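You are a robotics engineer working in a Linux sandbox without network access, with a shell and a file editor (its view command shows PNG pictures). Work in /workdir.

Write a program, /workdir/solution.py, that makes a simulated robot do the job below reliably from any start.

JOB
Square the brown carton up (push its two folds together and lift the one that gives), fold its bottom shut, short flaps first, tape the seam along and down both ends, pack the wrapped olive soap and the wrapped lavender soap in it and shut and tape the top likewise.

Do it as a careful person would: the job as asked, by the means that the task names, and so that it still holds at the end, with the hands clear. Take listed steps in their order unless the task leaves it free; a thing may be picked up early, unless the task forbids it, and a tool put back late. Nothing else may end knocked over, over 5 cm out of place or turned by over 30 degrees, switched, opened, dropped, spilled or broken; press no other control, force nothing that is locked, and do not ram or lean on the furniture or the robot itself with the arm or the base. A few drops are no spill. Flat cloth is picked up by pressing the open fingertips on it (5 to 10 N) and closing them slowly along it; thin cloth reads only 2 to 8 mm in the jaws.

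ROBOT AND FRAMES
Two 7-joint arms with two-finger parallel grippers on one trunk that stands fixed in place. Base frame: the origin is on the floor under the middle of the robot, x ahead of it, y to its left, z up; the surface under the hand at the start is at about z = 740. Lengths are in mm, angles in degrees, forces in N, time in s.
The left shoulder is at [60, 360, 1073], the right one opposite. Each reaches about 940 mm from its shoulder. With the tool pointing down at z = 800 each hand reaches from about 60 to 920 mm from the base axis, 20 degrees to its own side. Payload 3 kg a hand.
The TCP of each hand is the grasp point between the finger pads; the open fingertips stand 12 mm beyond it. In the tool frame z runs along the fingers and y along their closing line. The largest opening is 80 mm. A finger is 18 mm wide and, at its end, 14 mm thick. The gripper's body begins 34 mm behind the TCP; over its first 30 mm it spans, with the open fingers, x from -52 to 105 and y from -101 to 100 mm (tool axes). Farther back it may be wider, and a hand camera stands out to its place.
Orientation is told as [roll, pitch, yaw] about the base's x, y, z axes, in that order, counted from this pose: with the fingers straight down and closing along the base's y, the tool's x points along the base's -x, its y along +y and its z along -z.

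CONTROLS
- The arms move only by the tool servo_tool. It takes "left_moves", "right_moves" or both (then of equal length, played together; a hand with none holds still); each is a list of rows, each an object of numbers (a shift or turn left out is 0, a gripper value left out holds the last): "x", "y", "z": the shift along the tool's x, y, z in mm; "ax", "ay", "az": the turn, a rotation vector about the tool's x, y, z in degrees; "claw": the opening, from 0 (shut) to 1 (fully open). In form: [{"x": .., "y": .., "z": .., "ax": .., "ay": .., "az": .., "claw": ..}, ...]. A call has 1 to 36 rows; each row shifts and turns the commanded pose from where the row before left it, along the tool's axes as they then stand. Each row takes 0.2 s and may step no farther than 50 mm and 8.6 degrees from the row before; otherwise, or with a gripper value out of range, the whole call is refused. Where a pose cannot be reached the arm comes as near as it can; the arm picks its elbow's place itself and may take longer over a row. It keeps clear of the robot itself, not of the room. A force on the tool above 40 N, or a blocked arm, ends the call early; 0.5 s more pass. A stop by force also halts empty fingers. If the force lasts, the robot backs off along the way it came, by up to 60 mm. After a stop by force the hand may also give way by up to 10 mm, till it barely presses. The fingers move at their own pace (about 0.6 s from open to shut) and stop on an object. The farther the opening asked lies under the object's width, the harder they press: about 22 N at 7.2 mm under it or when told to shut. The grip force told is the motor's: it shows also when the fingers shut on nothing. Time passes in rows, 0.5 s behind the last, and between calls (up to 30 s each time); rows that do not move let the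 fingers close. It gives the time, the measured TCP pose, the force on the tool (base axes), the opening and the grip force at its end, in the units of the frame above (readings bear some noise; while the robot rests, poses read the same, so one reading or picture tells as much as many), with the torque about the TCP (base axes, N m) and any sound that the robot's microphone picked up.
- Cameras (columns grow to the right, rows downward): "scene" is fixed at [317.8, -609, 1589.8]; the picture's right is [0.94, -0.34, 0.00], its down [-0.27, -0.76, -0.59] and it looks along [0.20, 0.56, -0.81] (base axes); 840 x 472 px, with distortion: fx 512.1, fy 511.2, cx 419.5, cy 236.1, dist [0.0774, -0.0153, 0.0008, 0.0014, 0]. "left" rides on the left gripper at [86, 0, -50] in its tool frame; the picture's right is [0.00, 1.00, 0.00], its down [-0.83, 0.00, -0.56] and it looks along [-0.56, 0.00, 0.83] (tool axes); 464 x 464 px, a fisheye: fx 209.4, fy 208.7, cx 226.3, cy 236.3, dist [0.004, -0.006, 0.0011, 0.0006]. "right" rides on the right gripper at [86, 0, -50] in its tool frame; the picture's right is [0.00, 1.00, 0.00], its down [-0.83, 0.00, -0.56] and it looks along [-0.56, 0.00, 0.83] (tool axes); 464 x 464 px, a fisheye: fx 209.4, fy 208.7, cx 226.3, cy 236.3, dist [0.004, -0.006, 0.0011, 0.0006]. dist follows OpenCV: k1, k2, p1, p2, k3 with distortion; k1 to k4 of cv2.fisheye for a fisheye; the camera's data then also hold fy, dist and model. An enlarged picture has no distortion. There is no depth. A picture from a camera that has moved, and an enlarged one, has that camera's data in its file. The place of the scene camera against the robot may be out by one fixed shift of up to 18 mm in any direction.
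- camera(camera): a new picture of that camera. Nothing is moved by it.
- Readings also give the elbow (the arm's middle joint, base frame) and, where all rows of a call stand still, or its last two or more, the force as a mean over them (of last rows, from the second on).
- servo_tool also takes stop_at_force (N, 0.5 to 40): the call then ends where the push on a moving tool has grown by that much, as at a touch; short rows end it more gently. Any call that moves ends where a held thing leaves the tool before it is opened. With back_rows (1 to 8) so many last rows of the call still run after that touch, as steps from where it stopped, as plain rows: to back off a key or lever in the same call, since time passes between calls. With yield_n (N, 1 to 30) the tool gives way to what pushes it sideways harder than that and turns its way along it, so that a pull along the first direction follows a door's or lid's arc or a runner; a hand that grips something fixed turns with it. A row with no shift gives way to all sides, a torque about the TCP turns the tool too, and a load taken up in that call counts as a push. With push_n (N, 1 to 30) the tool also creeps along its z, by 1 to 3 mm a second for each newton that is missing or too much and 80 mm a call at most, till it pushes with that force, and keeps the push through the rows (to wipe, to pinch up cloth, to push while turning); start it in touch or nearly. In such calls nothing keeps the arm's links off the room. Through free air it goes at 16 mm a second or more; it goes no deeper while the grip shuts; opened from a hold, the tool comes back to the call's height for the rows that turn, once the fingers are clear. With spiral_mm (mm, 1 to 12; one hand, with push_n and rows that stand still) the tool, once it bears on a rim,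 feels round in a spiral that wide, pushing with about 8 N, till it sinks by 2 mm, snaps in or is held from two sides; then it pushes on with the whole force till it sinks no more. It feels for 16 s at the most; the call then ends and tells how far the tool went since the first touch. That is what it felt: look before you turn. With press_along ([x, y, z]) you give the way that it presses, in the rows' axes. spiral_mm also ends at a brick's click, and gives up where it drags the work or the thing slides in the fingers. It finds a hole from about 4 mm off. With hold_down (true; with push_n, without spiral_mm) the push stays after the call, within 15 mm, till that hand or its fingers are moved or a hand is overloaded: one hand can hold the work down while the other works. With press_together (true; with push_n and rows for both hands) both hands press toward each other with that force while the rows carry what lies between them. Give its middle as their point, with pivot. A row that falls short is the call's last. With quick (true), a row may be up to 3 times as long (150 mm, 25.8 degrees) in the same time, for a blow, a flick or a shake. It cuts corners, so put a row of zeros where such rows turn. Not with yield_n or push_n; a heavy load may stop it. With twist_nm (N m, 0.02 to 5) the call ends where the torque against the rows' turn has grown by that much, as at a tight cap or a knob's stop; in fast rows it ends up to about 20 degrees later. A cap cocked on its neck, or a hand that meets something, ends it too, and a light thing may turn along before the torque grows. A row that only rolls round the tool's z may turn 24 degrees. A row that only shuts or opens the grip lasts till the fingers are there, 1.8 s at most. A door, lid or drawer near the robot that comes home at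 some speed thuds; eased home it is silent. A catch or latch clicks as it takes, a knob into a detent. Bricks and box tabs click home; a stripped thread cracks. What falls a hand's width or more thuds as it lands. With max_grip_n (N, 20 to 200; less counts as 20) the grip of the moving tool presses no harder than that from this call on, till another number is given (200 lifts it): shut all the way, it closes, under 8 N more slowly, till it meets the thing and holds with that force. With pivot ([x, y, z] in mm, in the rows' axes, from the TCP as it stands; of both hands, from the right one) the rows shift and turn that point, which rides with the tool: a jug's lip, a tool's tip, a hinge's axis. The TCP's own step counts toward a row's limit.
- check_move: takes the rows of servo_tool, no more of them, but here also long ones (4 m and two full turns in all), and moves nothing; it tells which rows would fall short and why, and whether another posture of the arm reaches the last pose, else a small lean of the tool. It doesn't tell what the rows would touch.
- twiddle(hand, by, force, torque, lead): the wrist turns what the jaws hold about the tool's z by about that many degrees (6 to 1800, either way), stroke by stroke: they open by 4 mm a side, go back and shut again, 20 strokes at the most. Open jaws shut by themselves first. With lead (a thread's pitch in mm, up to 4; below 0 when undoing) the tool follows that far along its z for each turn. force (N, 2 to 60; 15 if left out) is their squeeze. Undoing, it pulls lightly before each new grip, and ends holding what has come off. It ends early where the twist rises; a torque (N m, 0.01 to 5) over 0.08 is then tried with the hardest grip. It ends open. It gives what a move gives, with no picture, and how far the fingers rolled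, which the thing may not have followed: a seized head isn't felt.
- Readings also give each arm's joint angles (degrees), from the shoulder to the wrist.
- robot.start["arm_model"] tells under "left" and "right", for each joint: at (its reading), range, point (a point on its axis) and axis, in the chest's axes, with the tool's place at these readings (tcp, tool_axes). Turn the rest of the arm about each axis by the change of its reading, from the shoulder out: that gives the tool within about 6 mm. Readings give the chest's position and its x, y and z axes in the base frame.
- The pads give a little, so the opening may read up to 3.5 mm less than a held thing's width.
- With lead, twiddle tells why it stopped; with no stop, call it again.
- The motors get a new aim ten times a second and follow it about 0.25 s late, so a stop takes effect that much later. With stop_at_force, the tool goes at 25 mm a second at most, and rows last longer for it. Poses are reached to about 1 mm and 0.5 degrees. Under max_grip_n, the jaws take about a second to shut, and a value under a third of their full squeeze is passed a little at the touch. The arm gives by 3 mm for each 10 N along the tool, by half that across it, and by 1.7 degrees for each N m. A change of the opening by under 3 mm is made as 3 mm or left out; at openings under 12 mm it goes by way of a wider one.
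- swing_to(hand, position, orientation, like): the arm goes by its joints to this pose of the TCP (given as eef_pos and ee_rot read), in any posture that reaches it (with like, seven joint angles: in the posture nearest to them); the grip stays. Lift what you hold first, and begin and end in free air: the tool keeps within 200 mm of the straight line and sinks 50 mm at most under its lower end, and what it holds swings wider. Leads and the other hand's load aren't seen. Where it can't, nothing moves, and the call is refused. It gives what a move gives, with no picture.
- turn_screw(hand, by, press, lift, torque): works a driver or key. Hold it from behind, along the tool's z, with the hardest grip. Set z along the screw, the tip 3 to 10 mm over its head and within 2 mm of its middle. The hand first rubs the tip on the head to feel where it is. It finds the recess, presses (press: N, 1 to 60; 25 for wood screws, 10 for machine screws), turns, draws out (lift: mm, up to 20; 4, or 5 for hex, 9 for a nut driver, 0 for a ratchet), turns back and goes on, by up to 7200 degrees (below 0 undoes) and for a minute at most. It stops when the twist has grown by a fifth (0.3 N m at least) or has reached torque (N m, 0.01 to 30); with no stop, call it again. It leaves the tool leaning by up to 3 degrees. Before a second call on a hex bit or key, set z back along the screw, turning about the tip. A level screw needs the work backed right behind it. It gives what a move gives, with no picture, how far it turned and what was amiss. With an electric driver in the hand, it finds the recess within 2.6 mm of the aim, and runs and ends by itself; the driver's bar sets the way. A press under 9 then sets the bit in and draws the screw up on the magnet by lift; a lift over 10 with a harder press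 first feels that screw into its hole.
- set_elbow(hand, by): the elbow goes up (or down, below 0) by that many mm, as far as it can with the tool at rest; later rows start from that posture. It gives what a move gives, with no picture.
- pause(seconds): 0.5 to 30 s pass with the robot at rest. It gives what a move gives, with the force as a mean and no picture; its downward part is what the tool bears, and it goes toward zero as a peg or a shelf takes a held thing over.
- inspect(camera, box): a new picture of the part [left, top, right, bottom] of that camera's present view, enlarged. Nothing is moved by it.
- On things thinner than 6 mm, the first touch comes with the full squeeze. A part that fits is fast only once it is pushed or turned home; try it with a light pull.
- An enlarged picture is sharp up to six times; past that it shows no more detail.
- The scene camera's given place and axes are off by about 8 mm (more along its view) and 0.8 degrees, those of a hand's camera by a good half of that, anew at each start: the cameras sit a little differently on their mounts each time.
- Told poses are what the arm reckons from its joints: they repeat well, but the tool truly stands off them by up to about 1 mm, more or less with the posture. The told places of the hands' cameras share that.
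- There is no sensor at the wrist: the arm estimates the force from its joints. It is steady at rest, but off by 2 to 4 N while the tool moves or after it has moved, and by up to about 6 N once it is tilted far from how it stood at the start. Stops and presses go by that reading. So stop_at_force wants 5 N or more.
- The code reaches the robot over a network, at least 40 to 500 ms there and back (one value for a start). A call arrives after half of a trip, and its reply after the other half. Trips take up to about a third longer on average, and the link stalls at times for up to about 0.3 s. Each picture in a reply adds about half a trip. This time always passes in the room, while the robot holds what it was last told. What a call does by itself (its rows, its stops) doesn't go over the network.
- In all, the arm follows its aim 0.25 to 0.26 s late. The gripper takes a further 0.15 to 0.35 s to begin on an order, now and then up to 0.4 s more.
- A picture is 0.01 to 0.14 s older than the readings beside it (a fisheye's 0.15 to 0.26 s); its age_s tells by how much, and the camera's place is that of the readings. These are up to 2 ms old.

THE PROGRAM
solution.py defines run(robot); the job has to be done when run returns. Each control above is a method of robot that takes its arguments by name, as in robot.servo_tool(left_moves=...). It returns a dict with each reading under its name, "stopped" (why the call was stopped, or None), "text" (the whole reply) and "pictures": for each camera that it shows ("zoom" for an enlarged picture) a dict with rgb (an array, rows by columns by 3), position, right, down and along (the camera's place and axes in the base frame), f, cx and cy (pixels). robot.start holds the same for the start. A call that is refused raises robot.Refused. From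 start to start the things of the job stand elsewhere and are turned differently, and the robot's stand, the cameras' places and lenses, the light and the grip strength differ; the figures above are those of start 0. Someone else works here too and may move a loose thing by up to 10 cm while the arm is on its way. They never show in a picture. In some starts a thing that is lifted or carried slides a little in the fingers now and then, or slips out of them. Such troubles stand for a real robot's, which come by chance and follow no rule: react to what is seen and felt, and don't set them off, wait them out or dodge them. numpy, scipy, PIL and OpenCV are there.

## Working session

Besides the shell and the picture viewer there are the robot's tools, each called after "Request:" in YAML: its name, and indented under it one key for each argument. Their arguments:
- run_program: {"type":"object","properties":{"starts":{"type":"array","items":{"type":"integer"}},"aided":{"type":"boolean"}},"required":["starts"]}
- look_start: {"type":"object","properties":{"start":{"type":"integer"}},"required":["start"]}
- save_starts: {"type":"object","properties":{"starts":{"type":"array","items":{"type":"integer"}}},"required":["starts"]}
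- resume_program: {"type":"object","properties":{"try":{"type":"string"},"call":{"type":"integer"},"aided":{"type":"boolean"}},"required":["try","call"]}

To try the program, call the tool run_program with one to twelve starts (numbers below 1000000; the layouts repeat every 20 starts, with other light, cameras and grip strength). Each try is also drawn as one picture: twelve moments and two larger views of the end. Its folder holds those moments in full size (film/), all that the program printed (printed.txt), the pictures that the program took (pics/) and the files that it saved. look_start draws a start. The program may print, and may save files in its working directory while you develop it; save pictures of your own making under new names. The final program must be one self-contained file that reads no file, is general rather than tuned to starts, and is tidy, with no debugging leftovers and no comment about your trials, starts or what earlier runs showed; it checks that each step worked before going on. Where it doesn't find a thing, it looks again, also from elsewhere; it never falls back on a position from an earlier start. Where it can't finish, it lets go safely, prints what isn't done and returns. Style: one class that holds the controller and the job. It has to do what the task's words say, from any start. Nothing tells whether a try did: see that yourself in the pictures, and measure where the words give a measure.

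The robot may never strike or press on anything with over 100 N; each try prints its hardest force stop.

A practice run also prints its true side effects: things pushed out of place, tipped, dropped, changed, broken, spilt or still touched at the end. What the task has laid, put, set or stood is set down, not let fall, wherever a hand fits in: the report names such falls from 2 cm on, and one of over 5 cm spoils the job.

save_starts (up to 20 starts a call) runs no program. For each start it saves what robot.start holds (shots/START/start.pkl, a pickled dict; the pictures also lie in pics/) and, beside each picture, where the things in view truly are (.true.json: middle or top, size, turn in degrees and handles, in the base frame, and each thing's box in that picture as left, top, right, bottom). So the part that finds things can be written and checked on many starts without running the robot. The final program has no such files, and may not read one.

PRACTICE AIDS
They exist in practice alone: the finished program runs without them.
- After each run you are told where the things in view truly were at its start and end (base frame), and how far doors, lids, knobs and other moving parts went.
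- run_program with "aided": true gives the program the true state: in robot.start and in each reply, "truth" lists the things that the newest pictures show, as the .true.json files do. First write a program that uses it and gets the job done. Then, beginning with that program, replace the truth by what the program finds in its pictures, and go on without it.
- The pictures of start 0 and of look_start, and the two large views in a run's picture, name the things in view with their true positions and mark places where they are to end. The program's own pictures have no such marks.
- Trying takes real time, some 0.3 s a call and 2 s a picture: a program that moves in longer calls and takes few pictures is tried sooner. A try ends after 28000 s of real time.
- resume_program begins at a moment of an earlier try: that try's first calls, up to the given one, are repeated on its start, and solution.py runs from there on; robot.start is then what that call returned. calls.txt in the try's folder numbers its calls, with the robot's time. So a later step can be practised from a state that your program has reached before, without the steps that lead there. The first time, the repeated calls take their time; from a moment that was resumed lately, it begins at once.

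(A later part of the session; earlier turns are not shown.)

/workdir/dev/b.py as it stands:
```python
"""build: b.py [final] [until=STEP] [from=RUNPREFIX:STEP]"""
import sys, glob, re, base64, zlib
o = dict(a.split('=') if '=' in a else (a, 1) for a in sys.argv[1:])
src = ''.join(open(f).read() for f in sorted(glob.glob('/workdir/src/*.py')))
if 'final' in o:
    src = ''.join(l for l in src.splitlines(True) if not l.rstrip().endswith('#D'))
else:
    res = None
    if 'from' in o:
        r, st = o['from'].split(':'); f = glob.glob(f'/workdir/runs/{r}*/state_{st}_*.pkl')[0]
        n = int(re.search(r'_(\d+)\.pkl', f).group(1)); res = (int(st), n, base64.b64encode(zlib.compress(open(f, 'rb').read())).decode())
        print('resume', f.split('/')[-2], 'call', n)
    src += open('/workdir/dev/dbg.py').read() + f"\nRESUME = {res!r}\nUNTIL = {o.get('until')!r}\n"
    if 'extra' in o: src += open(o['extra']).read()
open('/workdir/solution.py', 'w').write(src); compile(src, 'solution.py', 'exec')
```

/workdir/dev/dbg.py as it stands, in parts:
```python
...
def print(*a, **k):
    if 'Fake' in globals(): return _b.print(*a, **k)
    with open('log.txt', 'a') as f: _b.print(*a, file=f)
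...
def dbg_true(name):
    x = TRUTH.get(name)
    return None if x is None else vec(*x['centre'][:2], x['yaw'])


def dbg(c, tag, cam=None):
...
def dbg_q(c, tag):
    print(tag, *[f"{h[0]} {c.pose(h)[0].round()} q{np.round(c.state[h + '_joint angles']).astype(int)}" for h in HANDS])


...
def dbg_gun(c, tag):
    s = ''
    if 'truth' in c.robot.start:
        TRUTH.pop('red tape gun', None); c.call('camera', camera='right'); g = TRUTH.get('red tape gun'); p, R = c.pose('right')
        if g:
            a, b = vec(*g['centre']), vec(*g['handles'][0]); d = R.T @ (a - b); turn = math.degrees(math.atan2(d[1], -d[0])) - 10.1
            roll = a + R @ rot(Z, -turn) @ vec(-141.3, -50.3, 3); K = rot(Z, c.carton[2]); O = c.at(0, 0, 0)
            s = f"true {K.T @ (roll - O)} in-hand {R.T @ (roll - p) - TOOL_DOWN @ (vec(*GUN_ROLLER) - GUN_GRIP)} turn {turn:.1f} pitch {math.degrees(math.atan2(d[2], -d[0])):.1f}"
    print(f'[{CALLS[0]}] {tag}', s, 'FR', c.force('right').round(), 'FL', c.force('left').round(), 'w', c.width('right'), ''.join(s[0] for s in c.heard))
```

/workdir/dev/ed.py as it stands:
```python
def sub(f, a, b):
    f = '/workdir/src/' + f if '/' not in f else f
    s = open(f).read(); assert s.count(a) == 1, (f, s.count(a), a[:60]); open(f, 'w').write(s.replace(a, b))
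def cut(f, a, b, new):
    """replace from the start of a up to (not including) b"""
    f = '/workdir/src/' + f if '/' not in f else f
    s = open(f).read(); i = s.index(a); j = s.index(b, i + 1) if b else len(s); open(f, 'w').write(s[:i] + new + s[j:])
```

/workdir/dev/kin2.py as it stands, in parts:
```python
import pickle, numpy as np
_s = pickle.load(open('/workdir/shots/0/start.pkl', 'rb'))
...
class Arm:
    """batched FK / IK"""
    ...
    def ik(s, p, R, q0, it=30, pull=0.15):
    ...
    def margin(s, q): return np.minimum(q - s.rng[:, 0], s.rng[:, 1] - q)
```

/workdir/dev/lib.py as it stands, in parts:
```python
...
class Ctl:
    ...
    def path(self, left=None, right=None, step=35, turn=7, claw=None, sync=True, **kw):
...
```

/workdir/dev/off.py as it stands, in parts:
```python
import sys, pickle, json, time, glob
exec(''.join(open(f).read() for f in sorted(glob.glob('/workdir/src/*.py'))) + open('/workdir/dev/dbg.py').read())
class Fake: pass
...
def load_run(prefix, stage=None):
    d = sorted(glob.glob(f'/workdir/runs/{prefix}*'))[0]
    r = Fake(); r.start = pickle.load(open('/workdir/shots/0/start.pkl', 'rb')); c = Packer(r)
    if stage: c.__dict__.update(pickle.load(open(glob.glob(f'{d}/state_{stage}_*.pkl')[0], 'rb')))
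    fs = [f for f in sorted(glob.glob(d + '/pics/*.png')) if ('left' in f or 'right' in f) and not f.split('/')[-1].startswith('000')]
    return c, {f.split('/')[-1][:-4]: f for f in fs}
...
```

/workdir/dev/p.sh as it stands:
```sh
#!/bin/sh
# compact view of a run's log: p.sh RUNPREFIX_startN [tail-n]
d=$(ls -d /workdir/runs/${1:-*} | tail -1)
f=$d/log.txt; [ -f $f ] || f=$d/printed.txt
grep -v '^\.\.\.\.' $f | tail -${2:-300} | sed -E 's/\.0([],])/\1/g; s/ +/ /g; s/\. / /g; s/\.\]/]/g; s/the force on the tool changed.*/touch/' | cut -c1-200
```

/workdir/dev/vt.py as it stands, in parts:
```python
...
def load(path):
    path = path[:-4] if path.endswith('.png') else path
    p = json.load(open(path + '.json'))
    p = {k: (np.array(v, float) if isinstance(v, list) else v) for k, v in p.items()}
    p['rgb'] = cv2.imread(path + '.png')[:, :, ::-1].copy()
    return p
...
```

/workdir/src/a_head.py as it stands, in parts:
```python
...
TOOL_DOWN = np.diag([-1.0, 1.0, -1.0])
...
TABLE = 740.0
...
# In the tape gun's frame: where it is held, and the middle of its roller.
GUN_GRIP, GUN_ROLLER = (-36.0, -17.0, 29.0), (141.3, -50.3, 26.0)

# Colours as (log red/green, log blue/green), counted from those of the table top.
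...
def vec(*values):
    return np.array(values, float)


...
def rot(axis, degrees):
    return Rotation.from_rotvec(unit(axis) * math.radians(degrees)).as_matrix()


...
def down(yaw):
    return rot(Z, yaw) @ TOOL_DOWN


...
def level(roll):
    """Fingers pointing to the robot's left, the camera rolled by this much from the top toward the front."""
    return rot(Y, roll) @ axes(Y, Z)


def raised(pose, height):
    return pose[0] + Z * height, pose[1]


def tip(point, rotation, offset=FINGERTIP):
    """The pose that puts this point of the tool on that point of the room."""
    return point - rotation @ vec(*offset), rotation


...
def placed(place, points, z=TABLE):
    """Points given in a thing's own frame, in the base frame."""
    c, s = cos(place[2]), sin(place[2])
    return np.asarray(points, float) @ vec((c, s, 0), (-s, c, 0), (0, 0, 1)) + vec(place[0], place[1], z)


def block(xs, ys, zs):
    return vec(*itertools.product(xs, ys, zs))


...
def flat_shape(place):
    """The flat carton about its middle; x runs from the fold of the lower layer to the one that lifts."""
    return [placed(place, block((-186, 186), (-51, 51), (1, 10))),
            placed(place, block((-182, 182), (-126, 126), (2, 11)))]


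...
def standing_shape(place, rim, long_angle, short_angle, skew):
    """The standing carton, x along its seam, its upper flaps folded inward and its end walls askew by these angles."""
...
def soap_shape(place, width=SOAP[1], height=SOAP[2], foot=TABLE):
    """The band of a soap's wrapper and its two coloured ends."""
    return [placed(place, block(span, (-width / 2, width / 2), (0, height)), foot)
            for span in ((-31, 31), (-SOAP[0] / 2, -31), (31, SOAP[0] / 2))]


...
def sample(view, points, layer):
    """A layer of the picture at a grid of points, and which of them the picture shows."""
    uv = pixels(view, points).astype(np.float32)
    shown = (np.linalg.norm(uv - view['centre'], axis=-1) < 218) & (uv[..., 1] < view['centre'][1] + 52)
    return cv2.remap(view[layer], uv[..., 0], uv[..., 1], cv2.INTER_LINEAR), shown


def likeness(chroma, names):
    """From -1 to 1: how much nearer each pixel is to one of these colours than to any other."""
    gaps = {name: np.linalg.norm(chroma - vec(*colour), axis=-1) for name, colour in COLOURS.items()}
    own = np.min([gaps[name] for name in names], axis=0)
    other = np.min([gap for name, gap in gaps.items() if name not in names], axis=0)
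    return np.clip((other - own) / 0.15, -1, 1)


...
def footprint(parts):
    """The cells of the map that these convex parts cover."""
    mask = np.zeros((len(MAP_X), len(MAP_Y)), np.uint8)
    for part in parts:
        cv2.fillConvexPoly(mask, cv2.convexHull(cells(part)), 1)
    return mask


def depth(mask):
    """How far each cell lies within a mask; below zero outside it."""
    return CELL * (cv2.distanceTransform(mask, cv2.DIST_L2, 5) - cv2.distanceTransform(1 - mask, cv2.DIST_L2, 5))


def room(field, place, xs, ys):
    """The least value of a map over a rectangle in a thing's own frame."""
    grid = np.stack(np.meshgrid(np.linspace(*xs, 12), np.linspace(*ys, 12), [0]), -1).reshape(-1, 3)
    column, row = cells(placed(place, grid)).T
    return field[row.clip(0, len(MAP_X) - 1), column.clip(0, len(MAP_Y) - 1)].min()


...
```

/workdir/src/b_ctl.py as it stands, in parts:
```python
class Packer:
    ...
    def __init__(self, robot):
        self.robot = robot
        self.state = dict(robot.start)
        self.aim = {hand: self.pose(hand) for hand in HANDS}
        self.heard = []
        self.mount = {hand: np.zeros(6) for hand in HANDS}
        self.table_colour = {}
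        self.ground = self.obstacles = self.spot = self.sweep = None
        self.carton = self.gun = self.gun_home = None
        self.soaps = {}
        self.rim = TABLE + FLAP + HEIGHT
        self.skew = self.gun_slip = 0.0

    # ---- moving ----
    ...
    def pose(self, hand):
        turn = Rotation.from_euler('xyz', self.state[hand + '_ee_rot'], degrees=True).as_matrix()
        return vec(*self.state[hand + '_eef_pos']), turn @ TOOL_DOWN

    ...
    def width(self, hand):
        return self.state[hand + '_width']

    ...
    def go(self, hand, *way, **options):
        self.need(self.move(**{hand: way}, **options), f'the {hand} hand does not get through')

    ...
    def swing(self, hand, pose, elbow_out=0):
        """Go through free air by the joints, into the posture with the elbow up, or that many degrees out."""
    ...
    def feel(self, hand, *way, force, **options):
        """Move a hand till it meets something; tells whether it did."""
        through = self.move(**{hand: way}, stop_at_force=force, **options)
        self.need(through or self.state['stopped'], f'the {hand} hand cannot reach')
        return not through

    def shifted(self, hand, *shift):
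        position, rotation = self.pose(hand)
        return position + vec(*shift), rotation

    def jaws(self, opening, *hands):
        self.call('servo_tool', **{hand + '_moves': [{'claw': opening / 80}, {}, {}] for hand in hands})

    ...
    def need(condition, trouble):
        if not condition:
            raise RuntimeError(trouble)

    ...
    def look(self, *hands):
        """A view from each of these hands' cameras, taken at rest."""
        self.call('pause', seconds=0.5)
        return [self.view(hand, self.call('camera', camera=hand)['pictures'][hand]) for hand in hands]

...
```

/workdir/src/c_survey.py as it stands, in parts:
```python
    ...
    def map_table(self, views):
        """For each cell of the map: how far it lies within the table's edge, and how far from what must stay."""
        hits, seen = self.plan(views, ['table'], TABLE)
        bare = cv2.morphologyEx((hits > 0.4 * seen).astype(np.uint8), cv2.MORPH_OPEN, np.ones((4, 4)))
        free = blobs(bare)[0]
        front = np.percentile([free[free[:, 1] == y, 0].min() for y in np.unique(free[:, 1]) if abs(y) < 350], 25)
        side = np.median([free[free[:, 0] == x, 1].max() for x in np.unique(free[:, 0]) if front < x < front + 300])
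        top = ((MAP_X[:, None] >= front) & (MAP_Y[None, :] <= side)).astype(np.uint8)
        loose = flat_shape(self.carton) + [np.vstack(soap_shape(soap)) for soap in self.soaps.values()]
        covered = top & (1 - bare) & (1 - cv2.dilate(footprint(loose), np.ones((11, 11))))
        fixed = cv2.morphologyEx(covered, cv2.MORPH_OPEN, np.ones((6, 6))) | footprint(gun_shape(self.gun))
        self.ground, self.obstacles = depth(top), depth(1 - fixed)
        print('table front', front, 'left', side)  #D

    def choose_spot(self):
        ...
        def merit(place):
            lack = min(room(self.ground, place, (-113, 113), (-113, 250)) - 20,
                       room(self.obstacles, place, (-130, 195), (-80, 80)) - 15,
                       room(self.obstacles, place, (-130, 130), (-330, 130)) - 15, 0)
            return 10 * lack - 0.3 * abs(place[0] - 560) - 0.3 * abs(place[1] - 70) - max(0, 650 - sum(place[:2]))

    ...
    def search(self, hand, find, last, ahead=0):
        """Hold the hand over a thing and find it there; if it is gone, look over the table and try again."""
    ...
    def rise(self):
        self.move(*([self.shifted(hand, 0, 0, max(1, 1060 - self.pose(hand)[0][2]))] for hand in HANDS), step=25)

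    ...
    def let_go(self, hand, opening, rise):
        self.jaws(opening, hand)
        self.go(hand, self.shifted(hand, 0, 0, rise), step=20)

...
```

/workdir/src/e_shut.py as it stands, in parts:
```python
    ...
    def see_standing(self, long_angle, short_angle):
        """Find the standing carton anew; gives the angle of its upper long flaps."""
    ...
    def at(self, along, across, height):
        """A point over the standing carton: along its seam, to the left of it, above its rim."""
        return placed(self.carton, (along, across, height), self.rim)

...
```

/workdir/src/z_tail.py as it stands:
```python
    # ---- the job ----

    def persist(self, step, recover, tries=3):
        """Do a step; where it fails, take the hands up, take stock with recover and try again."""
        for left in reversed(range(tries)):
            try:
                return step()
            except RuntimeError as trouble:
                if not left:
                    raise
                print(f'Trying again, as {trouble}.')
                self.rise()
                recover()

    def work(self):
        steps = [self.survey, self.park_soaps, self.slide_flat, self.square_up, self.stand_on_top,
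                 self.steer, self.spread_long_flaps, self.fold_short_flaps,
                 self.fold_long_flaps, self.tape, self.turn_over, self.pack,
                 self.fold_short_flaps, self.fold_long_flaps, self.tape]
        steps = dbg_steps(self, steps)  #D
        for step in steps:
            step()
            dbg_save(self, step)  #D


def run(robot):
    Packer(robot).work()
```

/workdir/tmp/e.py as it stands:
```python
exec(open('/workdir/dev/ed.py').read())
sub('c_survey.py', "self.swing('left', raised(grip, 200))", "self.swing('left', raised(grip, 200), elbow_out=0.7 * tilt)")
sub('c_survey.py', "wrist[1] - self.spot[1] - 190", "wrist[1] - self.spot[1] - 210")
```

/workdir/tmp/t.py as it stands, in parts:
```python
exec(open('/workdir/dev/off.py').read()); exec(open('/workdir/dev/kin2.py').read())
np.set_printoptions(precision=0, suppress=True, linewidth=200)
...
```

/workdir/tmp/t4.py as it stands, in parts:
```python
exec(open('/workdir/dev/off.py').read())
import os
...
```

```bash
cd /workdir && for s in 13 6 12 7 10; do echo == $s; sh dev/p.sh 049_start$s | cut -c1-230; done
```

```text
== 13
{'name': 'red tape gun', 'centre': [639, -486, 769], 'size': [307, 125, 58], 'yaw': 10, 'tilt': 0, 'foot_top_z': [740, 798], 'handles': [[550, -519, 769]]}
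u -36 F 21.5 | lifted c[-37 17 -0] turn 1 pitch -0 w22.0 | up c[-37 17 -1] turn 0 pitch -0 w22.0 | back c[-36 17 1] turn 0 pitch 1 w22.0 OK 25
u -33 F 21.9 | lifted c[-33 18 -1] turn 1 pitch -0 w22.0 | up c[-34 18 -1] turn -0 pitch 0 w22.0 | back c[-33 17 -0] turn 0 pitch 1 w22.0 OK 50
u -39 F 22.1 | lifted c[-40 17 0] turn 0 pitch 0 w22.0 | up c[-40 17 -0] turn 0 pitch 1 w22.0 | back c[-40 18 2] turn 0 pitch 2 w22.0 OK 76
u -36 F 21.8 | lifted c[-36 17 -0] turn 0 pitch 0 w22.0 | up c[-37 17 -1] turn -0 pitch 0 w22.0 | back c[-36 18 0] turn 1 pitch 1 w22.0 OK 102
u -33 F 22.3 | lifted c[-33 17 0] turn 0 pitch 0 w22.0 | up c[-34 18 -1] turn 1 pitch 0 w22.0 | back c[-32 18 1] turn 0 pitch 1 w22.0 OK 128
u -39 F 21.9 | lifted c[-39 17 1] turn 0 pitch 0 w22.0 | up c[-39 17 0] turn 0 pitch 0 w22.0 | back c[-39 17 2] turn 1 pitch 1 w22.0 OK 156
== 6
{'name': 'red tape gun', 'centre': [689, -486, 769], 'size': [307, 125, 58], 'yaw': 10, 'tilt': 0, 'foot_top_z': [740, 798], 'handles': [[600, -519, 769]]}
 >> 7 heard: thud
 STOP 7 stopped in row 13 (right hand): the held thing left the tool; the commanded FL [-1 -1 0] FR [ 0 2 -0]
u -36 F 20.5 | lifted c[ 5 -14 238] turn -11 pitch 0 w0.0 LOST 11
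 >> 18 heard: thud, thud
 STOP 18 stopped in row 11 (right hand): the held thing left the tool; the commanded FL [-1 -2 2] FR [ 1 -0 -3]
u -33 F 19.6 | lifted c[-32 18 0] turn 1 pitch 0 w22.0 | up c[-172 -105 265] turn 29 pitch -41 w0.0 LOST 27
u -39 F 19.7 | lifted c[-37 17 11] turn 1 pitch 18 w22.0 | up c[-38 17 11] turn 0 pitch 17 w22.0 | back c[-39 18 6] turn 0 pitch 8 w22.0 OK 55
 STOP 45 stopped in row 30 (right hand): the held thing left the tool; the commanded FL [ 0 -1 0] FR [2 1 1]
u -36 F 19.8 | lifted c[-36 17 11] turn 1 pitch 18 w22.0 | up c[-36 18 11] turn 1 pitch 18 w22.0 | back c[-26 10 29] turn -5 pitch -0 w0.0 LOST 80
u -33 F 19.9 | lifted c[-33 17 -0] turn 0 pitch -0 w22.0 | up c[-33 17 -0] turn 0 pitch 0 w22.0 | back c[-33 17 0] turn 0 pitch 1 w22.0 OK 106
u -39 F 20.0 | lifted c[-38 18 9] turn 1 pitch 13 w22.0 | up c[-39 18 10] turn 1 pitch 14 w22.0 | back c[-40 17 7] turn 0 pitch 8 w22.0 OK 131
== 12
{'name': 'red tape gun', 'centre': [589, -586, 769], 'size': [307, 125, 58], 'yaw': 10, 'tilt': 0, 'foot_top_z': [740, 798], 'handles': [[500, -619, 769]]}
 >> 7 heard: thud
 STOP 7 stopped in row 11 (right hand): the held thing left the tool; the commanded FL [0 1 0] FR [-2 2 -2]
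u -36 F 28.0 | lifted c[-34 -34 181] turn 8 pitch -18 w0.0 LOST 12
flipped {'name': 'red tape gun', 'centre': [595, -637, 786], 'size': [307, 125, 58], 'yaw': 28, 'tilt': 90, 'foot_top_z': [706, 865], 'handles': [[514, -679, 758]]}
== 7
{'name': 'red tape gun', 'centre': [539, -586, 769], 'size': [307, 125, 58], 'yaw': 10, 'tilt': 0, 'foot_top_z': [740, 798], 'handles': [[450, -619, 769]]}
u -36 F 30.6 | lifted c[-36 17 -1] turn 0 pitch 0 w22.0 | up c[-36 17 0] turn 0 pitch 0 w22.0 | back c[-37 18 -1] turn 1 pitch -0 w22.0 OK 25
 STOP 21 stopped in row 5 (right hand): the held thing left the tool; the commanded FL [ 0 -0 -2] FR [-1 0 0]
u -33 F 30.1 | lifted c[-33 16 79] turn 1 pitch 0 w0.0 LOST 35
 STOP 32 stopped in row 8 (right hand): the held thing left the tool; the commanded FL [ 0 -2 -1] FR [-2 1 0]
u -39 F 30.2 | lifted c[-39 18 -1] turn 1 pitch 0 w22.0 | up c[-135 -125 234] turn 13 pitch -25 w0.0 LOST 50
u -36 F 29.8 | lifted c[-35 17 -1] turn -0 pitch -0 w22.0 | up c[-34 18 -0] turn 1 pitch -0 w22.0 | back c[-35 17 -1] turn 0 pitch 0 w22.0 OK 78
u -33 F 29.7 | lifted c[-33 17 0] turn 0 pitch 1 w22.0 | up c[-32 18 1] turn 1 pitch 0 w22.0 | back c[-33 17 -1] turn 0 pitch 0 w22.0 OK 105
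u -39 F 30.2 | lifted c[-39 17 -0] turn 0 pitch 0 w22.0 | up c[-38 17 1] turn 0 pitch 1 w22.0 | back c[-39 18 1] turn 1 pitch 0 w22.0 OK 131
== 10
{'name': 'red tape gun', 'centre': [689, -636, 769], 'size': [307, 125, 58], 'yaw': 10, 'tilt': 0, 'foot_top_z': [740, 798], 'handles': [[600, -669, 769]]}
u -36 F 40.9 | lifted c[-36 17 -1] turn 0 pitch -1 w22.0 | up c[-36 18 -1] turn 0 pitch -0 w22.0 | back c[-37 18 -1] turn 1 pitch -0 w22.0 OK 24
u -33 F 41.1 | lifted c[-34 17 -1] turn 0 pitch -0 w22.0 | up c[-34 17 -1] turn 0 pitch 0 w22.0 | back c[-34 18 -0] turn 0 pitch 0 w22.0 OK 50
u -39 F 40.9 | lifted c[-40 17 0] turn 0 pitch 0 w22.0 | up c[-40 18 -1] turn 1 pitch -0 w22.0 | back c[-40 18 1] turn 1 pitch 0 w22.0 OK 75
u -36 F 41.1 | lifted c[-35 18 -1] turn 0 pitch 1 w22.0 | up c[-36 18 -1] turn 0 pitch 0 w22.0 | back c[-35 18 -1] turn 1 pitch 1 w22.0 OK 100
u -33 F 40.7 | lifted c[-34 18 -1] turn 0 pitch -0 w22.0 | up c[-34 17 -1] turn 0 pitch -0 w22.0 | back c[-34 18 0] turn 0 pitch 0 w22.0 OK 126
u -39 F 40.8 | lifted c[-39 18 -1] turn 1 pitch -0 w22.0 | up c[-39 17 -0] turn 0 pitch -0 w22.0 | back c[-39 18 -0] turn 0 pitch 0 w22.0 OK 152
```

```bash
cd /workdir && ls shots | tr '\n' ' '; ls shots/0 shots/0/pics; python3 - <<'E'
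import json,glob
for s in range(20):
    T={}
    for f in glob.glob(f'/workdir/shots/{s}/pics/*.true.json'):
        d=json.load(open(f)); d=d['things'] if isinstance(d,dict) else d
        for x in d: T[x['name']]=x
    l=T.get('leaflet'); g=T.get('red tape gun')
    print(s, g and g['centre'], l and (l['centre'],l['size'],l['yaw'],l.get('tilt'),l.get('foot_top_z')), [k for k in T if 'carton' not in k and 'soap' not in k and k not in('leaflet','red tape gun')])
E
grep -h -E "^(spot|table front)" runs/04[678]*/log.txt | paste - - 
```

```text
0 1 10 11 12 13 14 15 16 17 18 19 2 3 4 5 6 7 8 9 shots/0:
pics
start.pkl

shots/0/pics:
000_left.json
000_left.png
000_left.true.json
000_right.json
000_right.png
000_right.true.json
000_scene.json
000_scene.png
000_scene.true.json
0 None ([916.0, -199.0, 873.0], [420.0, 193.0, 265.0], -92.0, 0, [740.0, 1005.0]) []
1 None None []
2 None ([898.0, -183.0, 873.0], [420.0, 193.0, 265.0], -108.0, 0, [740.0, 1005.0]) []
3 [689.0, -486.0, 769.0] None []
4 [639.0, -636.0, 769.0] None []
5 [589.0, -486.0, 769.0] ([939.0, -96.0, 873.0], [420.0, 193.0, 265.0], -93.0, 0, [740.0, 1005.0]) []
6 [689.0, -486.0, 769.0] None []
7 [539.0, -586.0, 769.0] None []
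8 [489.0, -636.0, 769.0] ([794.0, -300.0, 873.0], [420.0, 193.0, 265.0], -90.0, 0, [740.0, 1005.0]) []
9 None ([833.0, -186.0, 873.0], [420.0, 193.0, 265.0], -101.0, 0, [740.0, 1005.0]) []
10 [689.0, -636.0, 769.0] None []
11 [689.0, -486.0, 769.0] None []
12 [589.0, -586.0, 769.0] ([878.0, -207.0, 873.0], [420.0, 193.0, 265.0], -85.0, 0, [740.0, 1005.0]) []
13 [639.0, -486.0, 769.0] None []
14 None ([746.0, -70.0, 873.0], [420.0, 193.0, 265.0], -100.0, 0, [740.0, 1005.0]) []
15 [589.0, -586.0, 769.0] None []
16 [639.0, -536.0, 769.0] None []
17 [589.0, -536.0, 769.0] ([872.0, -126.0, 873.0], [420.0, 193.0, 265.0], -109.0, 0, [740.0, 1005.0]) []
18 [639.0, -636.0, 769.0] ([896.0, -297.0, 873.0], [420.0, 193.0, 265.0], -92.0, 0, [740.0, 1005.0]) []
19 [489.0, -486.0, 769.0] ([829.0, -21.0, 873.0], [420.0, 193.0, 265.0], -75.0, 0, [740.0, 1005.0]) []
table front 436.0 left 506.0	spot [570.  80.   0.] leaflet None
table front 436.0 left 402.0	spot [570.  80.   0.] leaflet None
table front 336.0 left 454.0	spot [560.  90.   0.] leaflet [ 878. -207.  -85.]
table front 244.0 left 550.0	spot [480. 170.   0.] leaflet None
table front 436.0 left 554.0	spot [570.  80.   0.] leaflet None
table front 232.0 left 402.0	spot [560.  90.   0.] leaflet [ 794. -300.  -90.]
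table front 288.0 left 454.0	spot [560.  90.   0.] leaflet [ 916. -199.  -92.]
table front 436.0 left 406.0	spot [570.  80.   0.] leaflet None
table front 388.0 left 554.0	spot [560.  90.   0.] leaflet None
table front 340.0 left 454.0	spot [560.  90.   0.] leaflet [ 898. -183. -108.]
table front 392.0 left 406.0	spot [560.  90.   0.] leaflet None
table front 340.0 left 554.0	spot [560.  90.   0.] leaflet None
table front 288.0 left 454.0	spot [560.  90.   0.] leaflet [ 916. -199.  -92.]
table front 388.0 left 558.0	spot [560.  90.   0.] leaflet None
table front 244.0 left 550.0	spot [480. 170.   0.] leaflet None
table front 392.0 left 406.0	spot [560.  90.   0.] leaflet None
table front 440.0 left 558.0	spot [570.  80.   0.] leaflet None
table front 284.0 left 454.0	spot [560.  90.   0.] leaflet None
```

View /workdir/runs/049_start12/film.png

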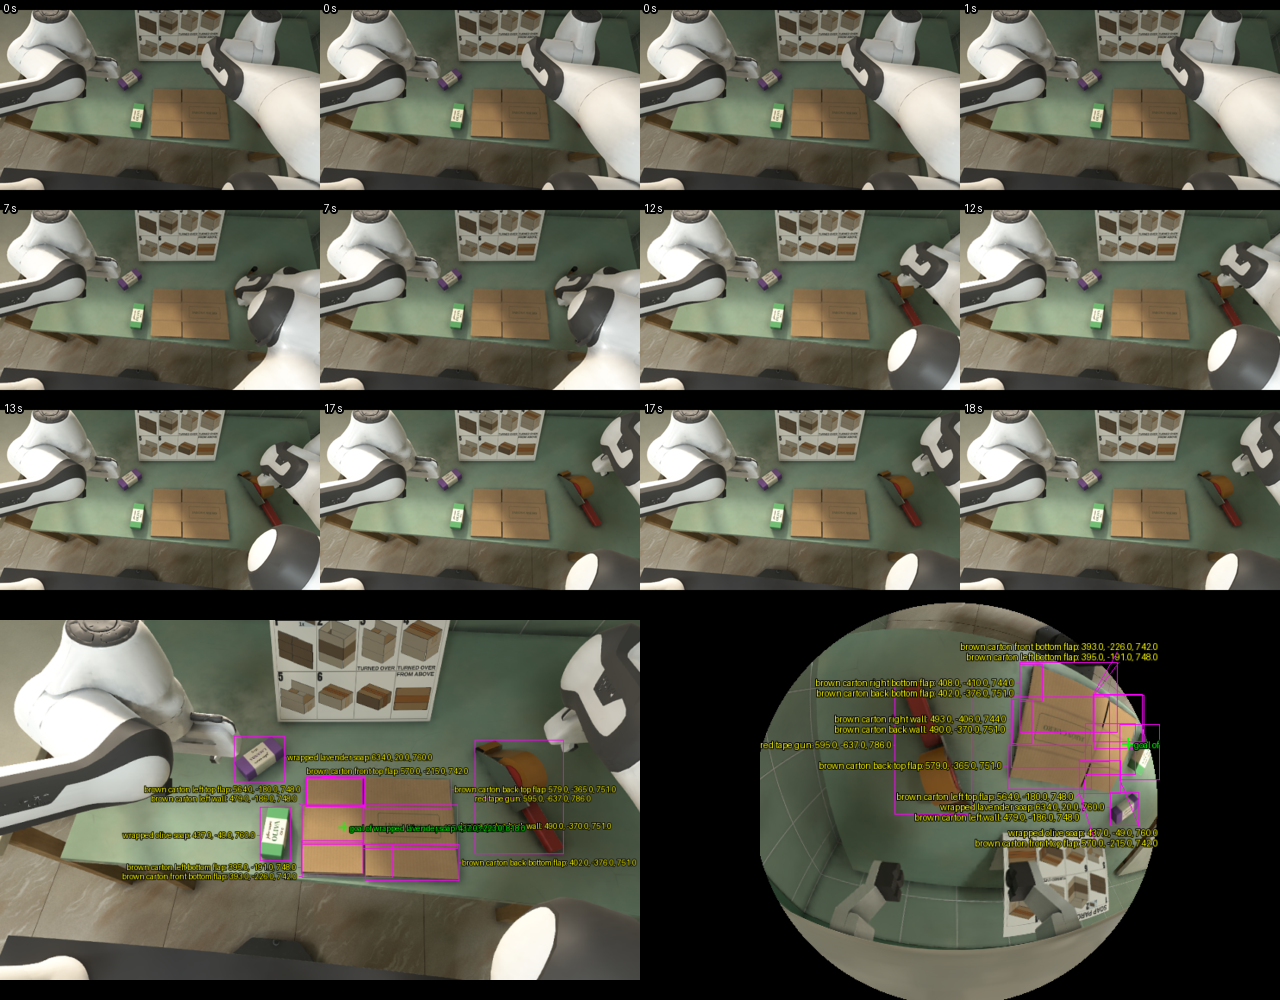

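```bash
cd /workdir && ls runs/048_start6/pics | tail -24 | grep png | tr '\n' ' '; cat dev/m.py | head -20; python3 - <<'E'
import cv2, glob, numpy as np
fs = sorted(glob.glob('/workdir/runs/048_start6/pics/*right.png'))[-7:]
print(fs)
ims=[cv2.imread(f) for f in (fs[0],fs[1],fs[2])]
cv2.imwrite('/workdir/tmp/a.jpg', np.hstack(ims))
E
```

```text
161_right.png 165_scene.png 170_left.png 171_right.png 177_right.png 180_right.png 185_right.png 188_right.png 193_right.png 195_right.png 197_right.png 199_right.png import sys,cv2,numpy as np
# usage: m.py out cols height files...
out,cols,h=sys.argv[1],int(sys.argv[2]),int(sys.argv[3])
ims=[]
for f in sys.argv[4:]:
    im=cv2.imread(f); s=h/im.shape[0]
    im=cv2.resize(im,None,fx=s,fy=s,interpolation=cv2.INTER_AREA if s<1 else cv2.INTER_CUBIC)[:h]
    cv2.putText(im,f.split('/')[-1][:-4],(5,18),0,0.6,(0,255,255),2)
    ims.append(im)
w=max(i.shape[1] for i in ims)
ims=[np.pad(i,((0,h-i.shape[0]),(0,w-i.shape[1]),(0,0))) for i in ims]
while len(ims)%cols: ims.append(np.zeros_like(ims[0]))
cv2.imwrite(out,np.vstack([np.hstack(ims[j:j+cols]) for j in range(0,len(ims),cols)]),[cv2.IMWRITE_JPEG_QUALITY,88])
['/workdir/runs/048_start6/pics/180_right.png', '/workdir/runs/048_start6/pics/185_right.png', '/workdir/runs/048_start6/pics/188_right.png', '/workdir/runs/048_start6/pics/193_right.png', '/workdir/runs/048_start6/pics/195_right.png', '/workdir/runs/048_start6/pics/197_right.png', '/workdir/runs/048_start6/pics/199_right.png']
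```

View /workdir/tmp/a.jpg

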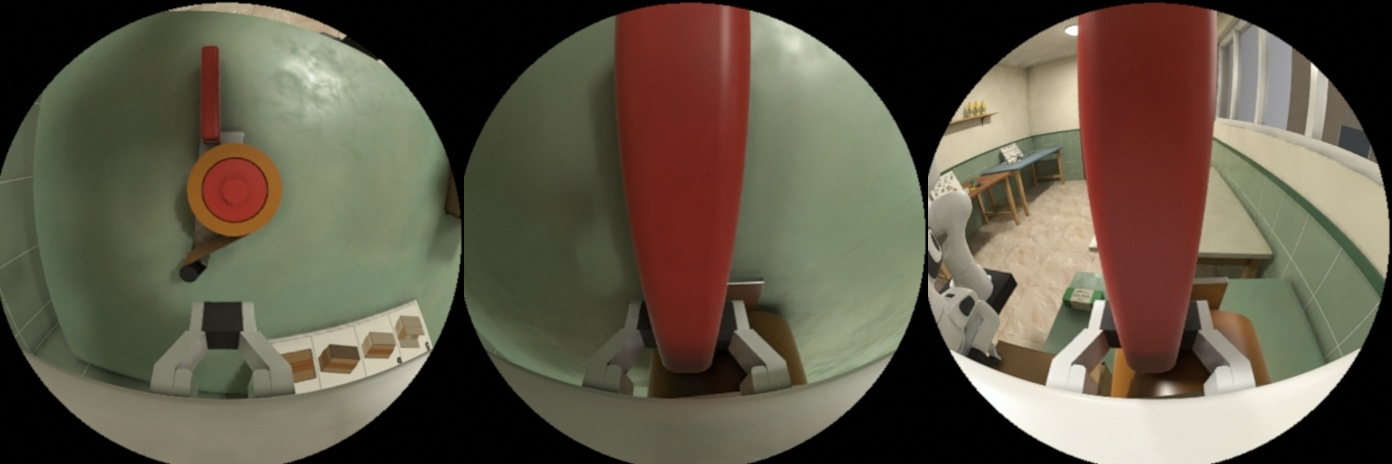

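```bash
cd /workdir
cat > src/f_tape.py <<'E'

    # ---- handling the tape gun ----

    def gun_grip(self, place, height=0):
        return placed(place, GUN_GRIP) + Z * height, down(place[2])

    def holds_gun(self):
        return 17 < self.width('right') < 28

    def see_gun(self):
        self.gun = self.search('right', self.find_gun, self.gun, ahead=70)
        print('gun', self.gun, dbg_true('red tape gun'))  #D

    def handle_widths(self):
        """How wide the held handle looks to the right camera, at points along it."""
        view, (position, rotation) = self.look('right')[0], self.pose('right')
        grid = np.stack(np.broadcast_arrays(HANDLE_POINTS[:, None], np.arange(-40, 40, 0.1), -8.0), -1)
        chroma, _ = sample(view, position + grid @ rotation.T, 'chroma')
        red = likeness(chroma, ['red']) > 0
        return 0.1 * (red[:, 400:].cumprod(1).sum(1) + red[:, 399::-1].cumprod(1).sum(1))

    def pick_gun(self):
        self.go('right', self.gun_grip(self.gun, 70), opening=56)
        self.need(not self.feel('right', self.gun_grip(self.gun), force=12, step=5), 'the gun is not where it was')
        self.jaws(0, 'right')
        print('grip', self.state['right_grip_force'])  #D
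        self.need(self.holds_gun(), 'the fingers miss the gun')
        self.gun_pitch, self.gun_shift = 0.0, np.zeros(3)

    def check_seat(self, widths):
        """Find how the gun has slid in the fingers since its handle looked this wide: nearer parts look wider."""
        ratio = widths / np.maximum(self.handle_widths(), 1)
        slope, sunk = np.polyfit(86 + (HANDLE_POINTS - 86) * ratio, 42 * (ratio - 1), 1)
        self.gun_pitch, self.gun_shift = -math.degrees(math.atan(slope)), Z * sunk
        print('seat', widths, ratio.round(2).tolist(), round(self.gun_pitch, 1), round(sunk, 1))  #D
        self.need(abs(self.gun_pitch) < 25 and abs(sunk) < 12, 'the gun sits badly in the fingers')

    def roller(self, along, height, lean, across=0, tilt=0):
        """The gun's roller by the carton, its handle leaning toward the robot and tilted to the left."""
        seat = rot(Y, self.gun_pitch)
        offset = seat @ TOOL_DOWN @ (vec(*GUN_ROLLER) - GUN_GRIP) + self.gun_shift
        return tip(self.at(along, across, height), rot(Z, self.carton[2]) @ rot(X, -tilt) @ level(-lean) @ seat.T, offset)

    def standing_up(self):
        """Poses that raise the gun's handle beside the carton; the roller stays just over the table."""
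        return [self.roller(along, TABLE + 46 - self.rim, 0, across, tilt)
                for along, across, tilt in ((0, -420, 90), (10, -360, 55), (40, -250, 30))]

    def lying_beside(self):
        return vec(*self.at(-GUN_ROLLER[1], GUN_ROLLER[0] - 420, 0)[:2], self.carton[2] - 90)

    def carry_gun(self, start, turn_at, goal):
        """Carry the gun level: just over the table where the way is free, else over everything."""
        way = np.vstack([np.linspace(a, b, 8) for a, b in itertools.pairwise(
            (start, vec(*turn_at[:2], start[2]), vec(*turn_at[:2], goal[2]), goal))])
        free = np.minimum(self.fixtures, depth(1 - footprint(standing_shape(self.carton, self.rim, 0, 0, 0))))
        height = 20 if min(room(free, place, (-153, 153), (-62, 62)) for place in way) > 0 else 290
        print('carry', start, goal, height)  #D
        self.go('right', *[self.gun_grip(place, height) for place in way[[0, 7, 11, 15, 23]]], self.gun_grip(goal, 20),
                step=20)

    def lay_gun(self, start):
        self.carry_gun(start, self.gun_home, self.gun_home)
        self.feel('right', self.gun_grip(self.gun_home, -1), force=10, step=5)
        self.let_go('right', 56, 150)
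        self.gun = self.gun_home

    def return_gun(self):
        """See that the gun lies where it was found, wherever it is now."""
        for _ in range(4):
            if self.holds_gun():
                self.go('right', raised(self.standing_up()[-1], 290), *self.standing_up()[::-1], step=25)
                self.lay_gun(self.lying_beside())
            self.see_gun()
            if np.abs(self.gun - self.gun_home).max() < 12:
                return
            self.pick_gun()
            self.lay_gun(self.gun)
        raise RuntimeError('the tape gun does not get back to its place')

    # ---- taping ----

    def holding(self, along, across, height):
        """The left fingertips astride the seam."""
        return tip(self.at(along, across, height), rot(Z, self.carton[2]) @ rot(Y, -5) @ TOOL_DOWN)

    def roll(self, points, lean, step, rips=0):
        """Take the roller through these points by the seam; the tape must be heard to come off the roll."""
        self.heard.clear()
        self.go('right', *[self.roller(along, height, lean) for along, height in points], step=step, loaded=True)
        dbg_gun(self, f'rolled to {points[-1]}')  #D
        self.need(self.heard.count('rip') >= rips, 'the tape does not take hold')

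    def roll_tape(self):
        """Roll tape up the far end, along the seam and down the near end, and cut it there."""
        grip = self.width('right')
        self.go('right', self.roller(145, -68, 0, -110, 25), self.roller(145, -68, 0), step=20)
        dbg_q(self, 'q'); dbg_gun(self, 'start')  #D
        self.roll(((130, -68), (108, -68)), 0, 3)
        self.roll(((108, -6), (113, 22), (104, 22)), 0, 4, rips=1)
        self.need(self.feel('right', self.roller(104, 0, 0), force=7, step=1.5, loaded=True),
                  'the roller does not meet the carton')
        self.gun_shift[0] -= self.pose('right')[0][2] - self.roller(104, 13.5, 0)[0][2]
        dbg_gun(self, f'touch {self.gun_shift}')  #D
        self.roll(((104, 11), (20, 11)), 0, 8, rips=1)
        self.need(self.width('right') < grip + 2, 'the roller is caught')
        self.go('left', self.holding(-85, 0, 30), self.holding(-85, 190, 70), step=20)
        self.go('left', self.holding(70, 190, 70))
        self.roll(((-30, 11), (-100, 11)), 10, 10, rips=2)
        self.go('right', *[self.roller(-100, 11.5, lean) for lean in range(15, 61, 5)], step=20, loaded=True)
        self.go('left', self.holding(70, 0, 40))
        self.go('left', self.holding(70, 0, 0), step=6)
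        dbg_q(self, 'q')  #D
        self.roll(((-116, 11.5), (-124, 9), (-129, 2), (-127, -4), (-113, -3), (-113, -60), (-119, -56)), 60, 4, rips=1)
        self.go('right', self.roller(-119, -56, 50), self.roller(-119, -56, 41), step=8, loaded=True)
        self.go('right', self.roller(-150, -56, 45), step=8, loaded=True)
        dbg_gun(self, 'cut')  #D
        self.need('snap' in self.heard, 'the tape is not cut')

    def lay_tape(self):
        """Hold the long flaps down with the left hand and tape them with the right."""
        self.go('right', self.shifted('right', 0, -200, 0))
        self.swing('left', self.holding(-85, 0, 140), elbow_out=20)
        self.go('left', self.holding(-85, 0, 70), opening=58)
        self.go('left', self.holding(-85, 0, 0), step=8)
        dbg(self, 'held', 'right')  #D
        self.see_gun()
        self.pick_gun()
        widths = self.handle_widths()
        self.carry_gun(self.gun, self.gun, self.lying_beside())
        self.go('right', *self.standing_up(), step=25)
        self.check_seat(widths)
        self.roll_tape()

    def withdraw_gun(self):
        self.go('right', self.roller(-155, -35, 15), self.roller(-140, -45, 10, -130, 15), *self.standing_up()[::-1], step=25)
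        self.go('left', self.shifted('left', 0, 0, 120), step=25)
        self.lay_gun(self.lying_beside())

    def tape(self):
        def start_again():
            self.persist(self.return_gun)
            self.see_standing(60, 90)

        self.persist(self.lay_tape, start_again, tries=8)
        try:
            self.withdraw_gun()
        except RuntimeError:
            self.rise()
        self.persist(self.return_gun)
        self.need(self.see_standing(90, 90) > 75, 'the tape does not hold the flaps')
E
python3 - <<'E'
exec(open('/workdir/dev/ed.py').read())
sub('a_head.py', "GUN_GRIP, GUN_ROLLER = (-36.0, -17.0, 29.0), (141.3, -50.3, 26.0)\n", "GUN_GRIP, GUN_ROLLER = (-32.0, -17.0, 29.0), (141.3, -50.3, 26.0)\nHANDLE_POINTS = np.arange(25.0, 90, 5)\n")
sub('b_ctl.py', "self.ground = self.obstacles = self.spot = self.sweep = None", "self.ground = self.fixtures = self.obstacles = self.spot = self.sweep = None")
sub('b_ctl.py', "        self.skew = self.gun_slip = 0.0\n", "        self.skew = self.gun_pitch = 0.0\n        self.gun_shift = np.zeros(3)\n")
cut('c_survey.py', "        loose = flat_shape(self.carton)", "        print('table front'", """        gun = footprint([placed(self.gun, block((-153, 153), (-62, 62), [0]))])
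        loose = footprint(flat_shape(self.carton) + [np.vstack(soap_shape(soap)) for soap in self.soaps.values()])
        covered = top & (1 - bare) & (1 - cv2.dilate(loose, np.ones((11, 11)))) & (1 - cv2.dilate(gun, np.ones((17, 17))))
        fixed = cv2.morphologyEx(covered, cv2.MORPH_OPEN, np.ones((6, 6)))
        self.ground, self.fixtures, self.obstacles = depth(top), depth(1 - fixed), depth(1 - (fixed | gun))
""")
sub('c_survey.py', """room(self.obstacles, place, (-130, 195), (-80, 80)) - 15,
                       room(self.obstacles, place, (-130, 130), (-330, 130)) - 15, 0)""", """room(self.fixtures, place, (-130, 195), (-150, 80)) - 15,
                       room(self.fixtures, place, (-130, 130), (-440, 130)) - 15, 0)""")
sub('z_tail.py', "    def persist(self, step, recover, tries=3):", "    def persist(self, step, recover=None, tries=4):")
sub('z_tail.py', "                recover()\n", "                if recover:\n                    recover()\n")
sub('/workdir/dev/dbg.py', "in-hand {R.T @ (roll - p) - TOOL_DOWN", "in-hand {R.T @ (roll - p) - TOOL_DOWN")
E
cat > tmp/t5.py <<'E'
exec(open('/workdir/dev/off.py').read())
exec(open('/workdir/dev/kin2.py').read().replace('import pickle, numpy as np',''))
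c, fs = load_run('048_start6', 9); c.gun_pitch, c.gun_shift = 0, np.zeros(3)
arm = Arm('right')
for spot in ((450,200,0),(480,170,0),(570,80,0),(560,90,3),(600,60,-3)):
  for rim in (917, 843):
    c.carton = vec(*spot); c.rim = rim
    R = c.roller
    way = [c.gun_grip(c.lying_beside(), 20), *c.standing_up(), R(145,-68,0,-110,25), R(145,-68,0), R(104,11,0), R(-100,11,10), R(-100,11,60), R(-129,2,60), R(-113,-60,60), R(-150,-56,45), R(-155,-35,15), R(-140,-45,10,-130,15), *c.standing_up()[::-1]]
    q = np.array([[ -25,30,0,110,0,35,60.]]); out=[]; prev=way[0]
    for w in way:
        for k in range(1,5):
            Rk = prev[1] @ Rotation.from_rotvec(Rotation.from_matrix(prev[1].T @ w[1]).as_rotvec()*k/4).as_matrix()
            q, e, P = arm.ik((prev[0]+(w[0]-prev[0])*k/4)[None], Rk[None], q, it=12)
        prev = w; m = arm.margin(q)[0]; out.append(f"{m.argmin()+1}:{m.min():.0f}" + ('!' if e[0] > 1 else ''))
    print(spot, rim, ' '.join(out), q.round())
print(np.abs(c.gun_grip(c.lying_beside(), 20)[0]-c.standing_up()[0][0]).max())
E
python3 tmp/t5.py
```

```text
(450, 200, 0) 917 7:15 7:22 4:42 4:48 7:56 5:45 5:47 5:30 5:9 5:5 5:7 5:7 5:19 4:28 4:49 4:42 7:17 [[ 71.  32. -31. 129.  35.  28. 102.]]
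(450, 200, 0) 843 7:15 7:22 4:42 4:48 2:57 5:43 5:45 5:27 5:8 5:5 5:9 5:9 5:20 4:28 4:49 4:41 7:9 [[ 60.  29. -20. 130.  24.  25. 110.]]
(480, 170, 0) 917 7:15 7:23 4:44 4:51 7:55 5:51 5:52 5:35 5:15 5:11 5:13 5:12 5:25 4:26 4:51 4:44 7:19 [[ 63.  31. -28. 128.  32.  27. 100.]]
(480, 170, 0) 843 7:15 7:23 4:44 4:51 2:56 5:50 5:50 5:32 5:15 5:11 5:15 5:14 5:25 4:27 4:51 4:43 7:13 [[ 53.  29. -19. 129.  22.  25. 106.]]
(570, 80, 0) 917 7:19 7:25 4:54 4:62 7:51 2:49 2:63 4:41 4:21 4:18 4:22 4:20 4:30 4:28 4:62 4:53 7:22 [[ 36.  33. -16. 120.  18.  29.  97.]]
(570, 80, 0) 843 7:19 7:25 4:54 4:62 2:50 2:41 2:56 4:41 4:23 4:20 4:26 4:23 4:32 4:29 4:62 4:53 7:19 [[ 33.  33. -13. 120.  14.  29. 100.]]
(560, 90, 3) 917 7:19 7:25 4:56 4:64 7:50 2:47 2:61 4:41 4:21 4:17 4:21 4:19 4:30 4:28 4:64 4:55 7:22 [[ 35.  34. -14. 118.  16.  29.  97.]]
(560, 90, 3) 843 7:19 7:25 4:56 4:64 2:48 2:39 2:55 4:42 4:23 4:20 4:26 4:23 4:32 4:29 4:63 7:54 7:20 [[ 32.  33. -11. 119.  12.  29.  99.]]
(600, 60, -3) 917 7:19 7:25 4:56 4:64 7:50 2:47 2:61 4:43 4:23 4:20 4:23 4:22 4:32 4:30 4:64 7:55 7:21 [[ 34.  34. -16. 118.  18.  30.  98.]]
(600, 60, -3) 843 7:19 7:25 4:56 4:64 2:48 2:39 2:54 4:43 4:25 4:22 4:28 4:25 4:34 4:31 4:63 7:53 7:19 [[ 31.  34. -13. 118.  15.  30. 100.]]
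0.0
```

```bash
cd /workdir
python3 dev/b.py extra=tmp/x.py
```

```text
(no output)
```

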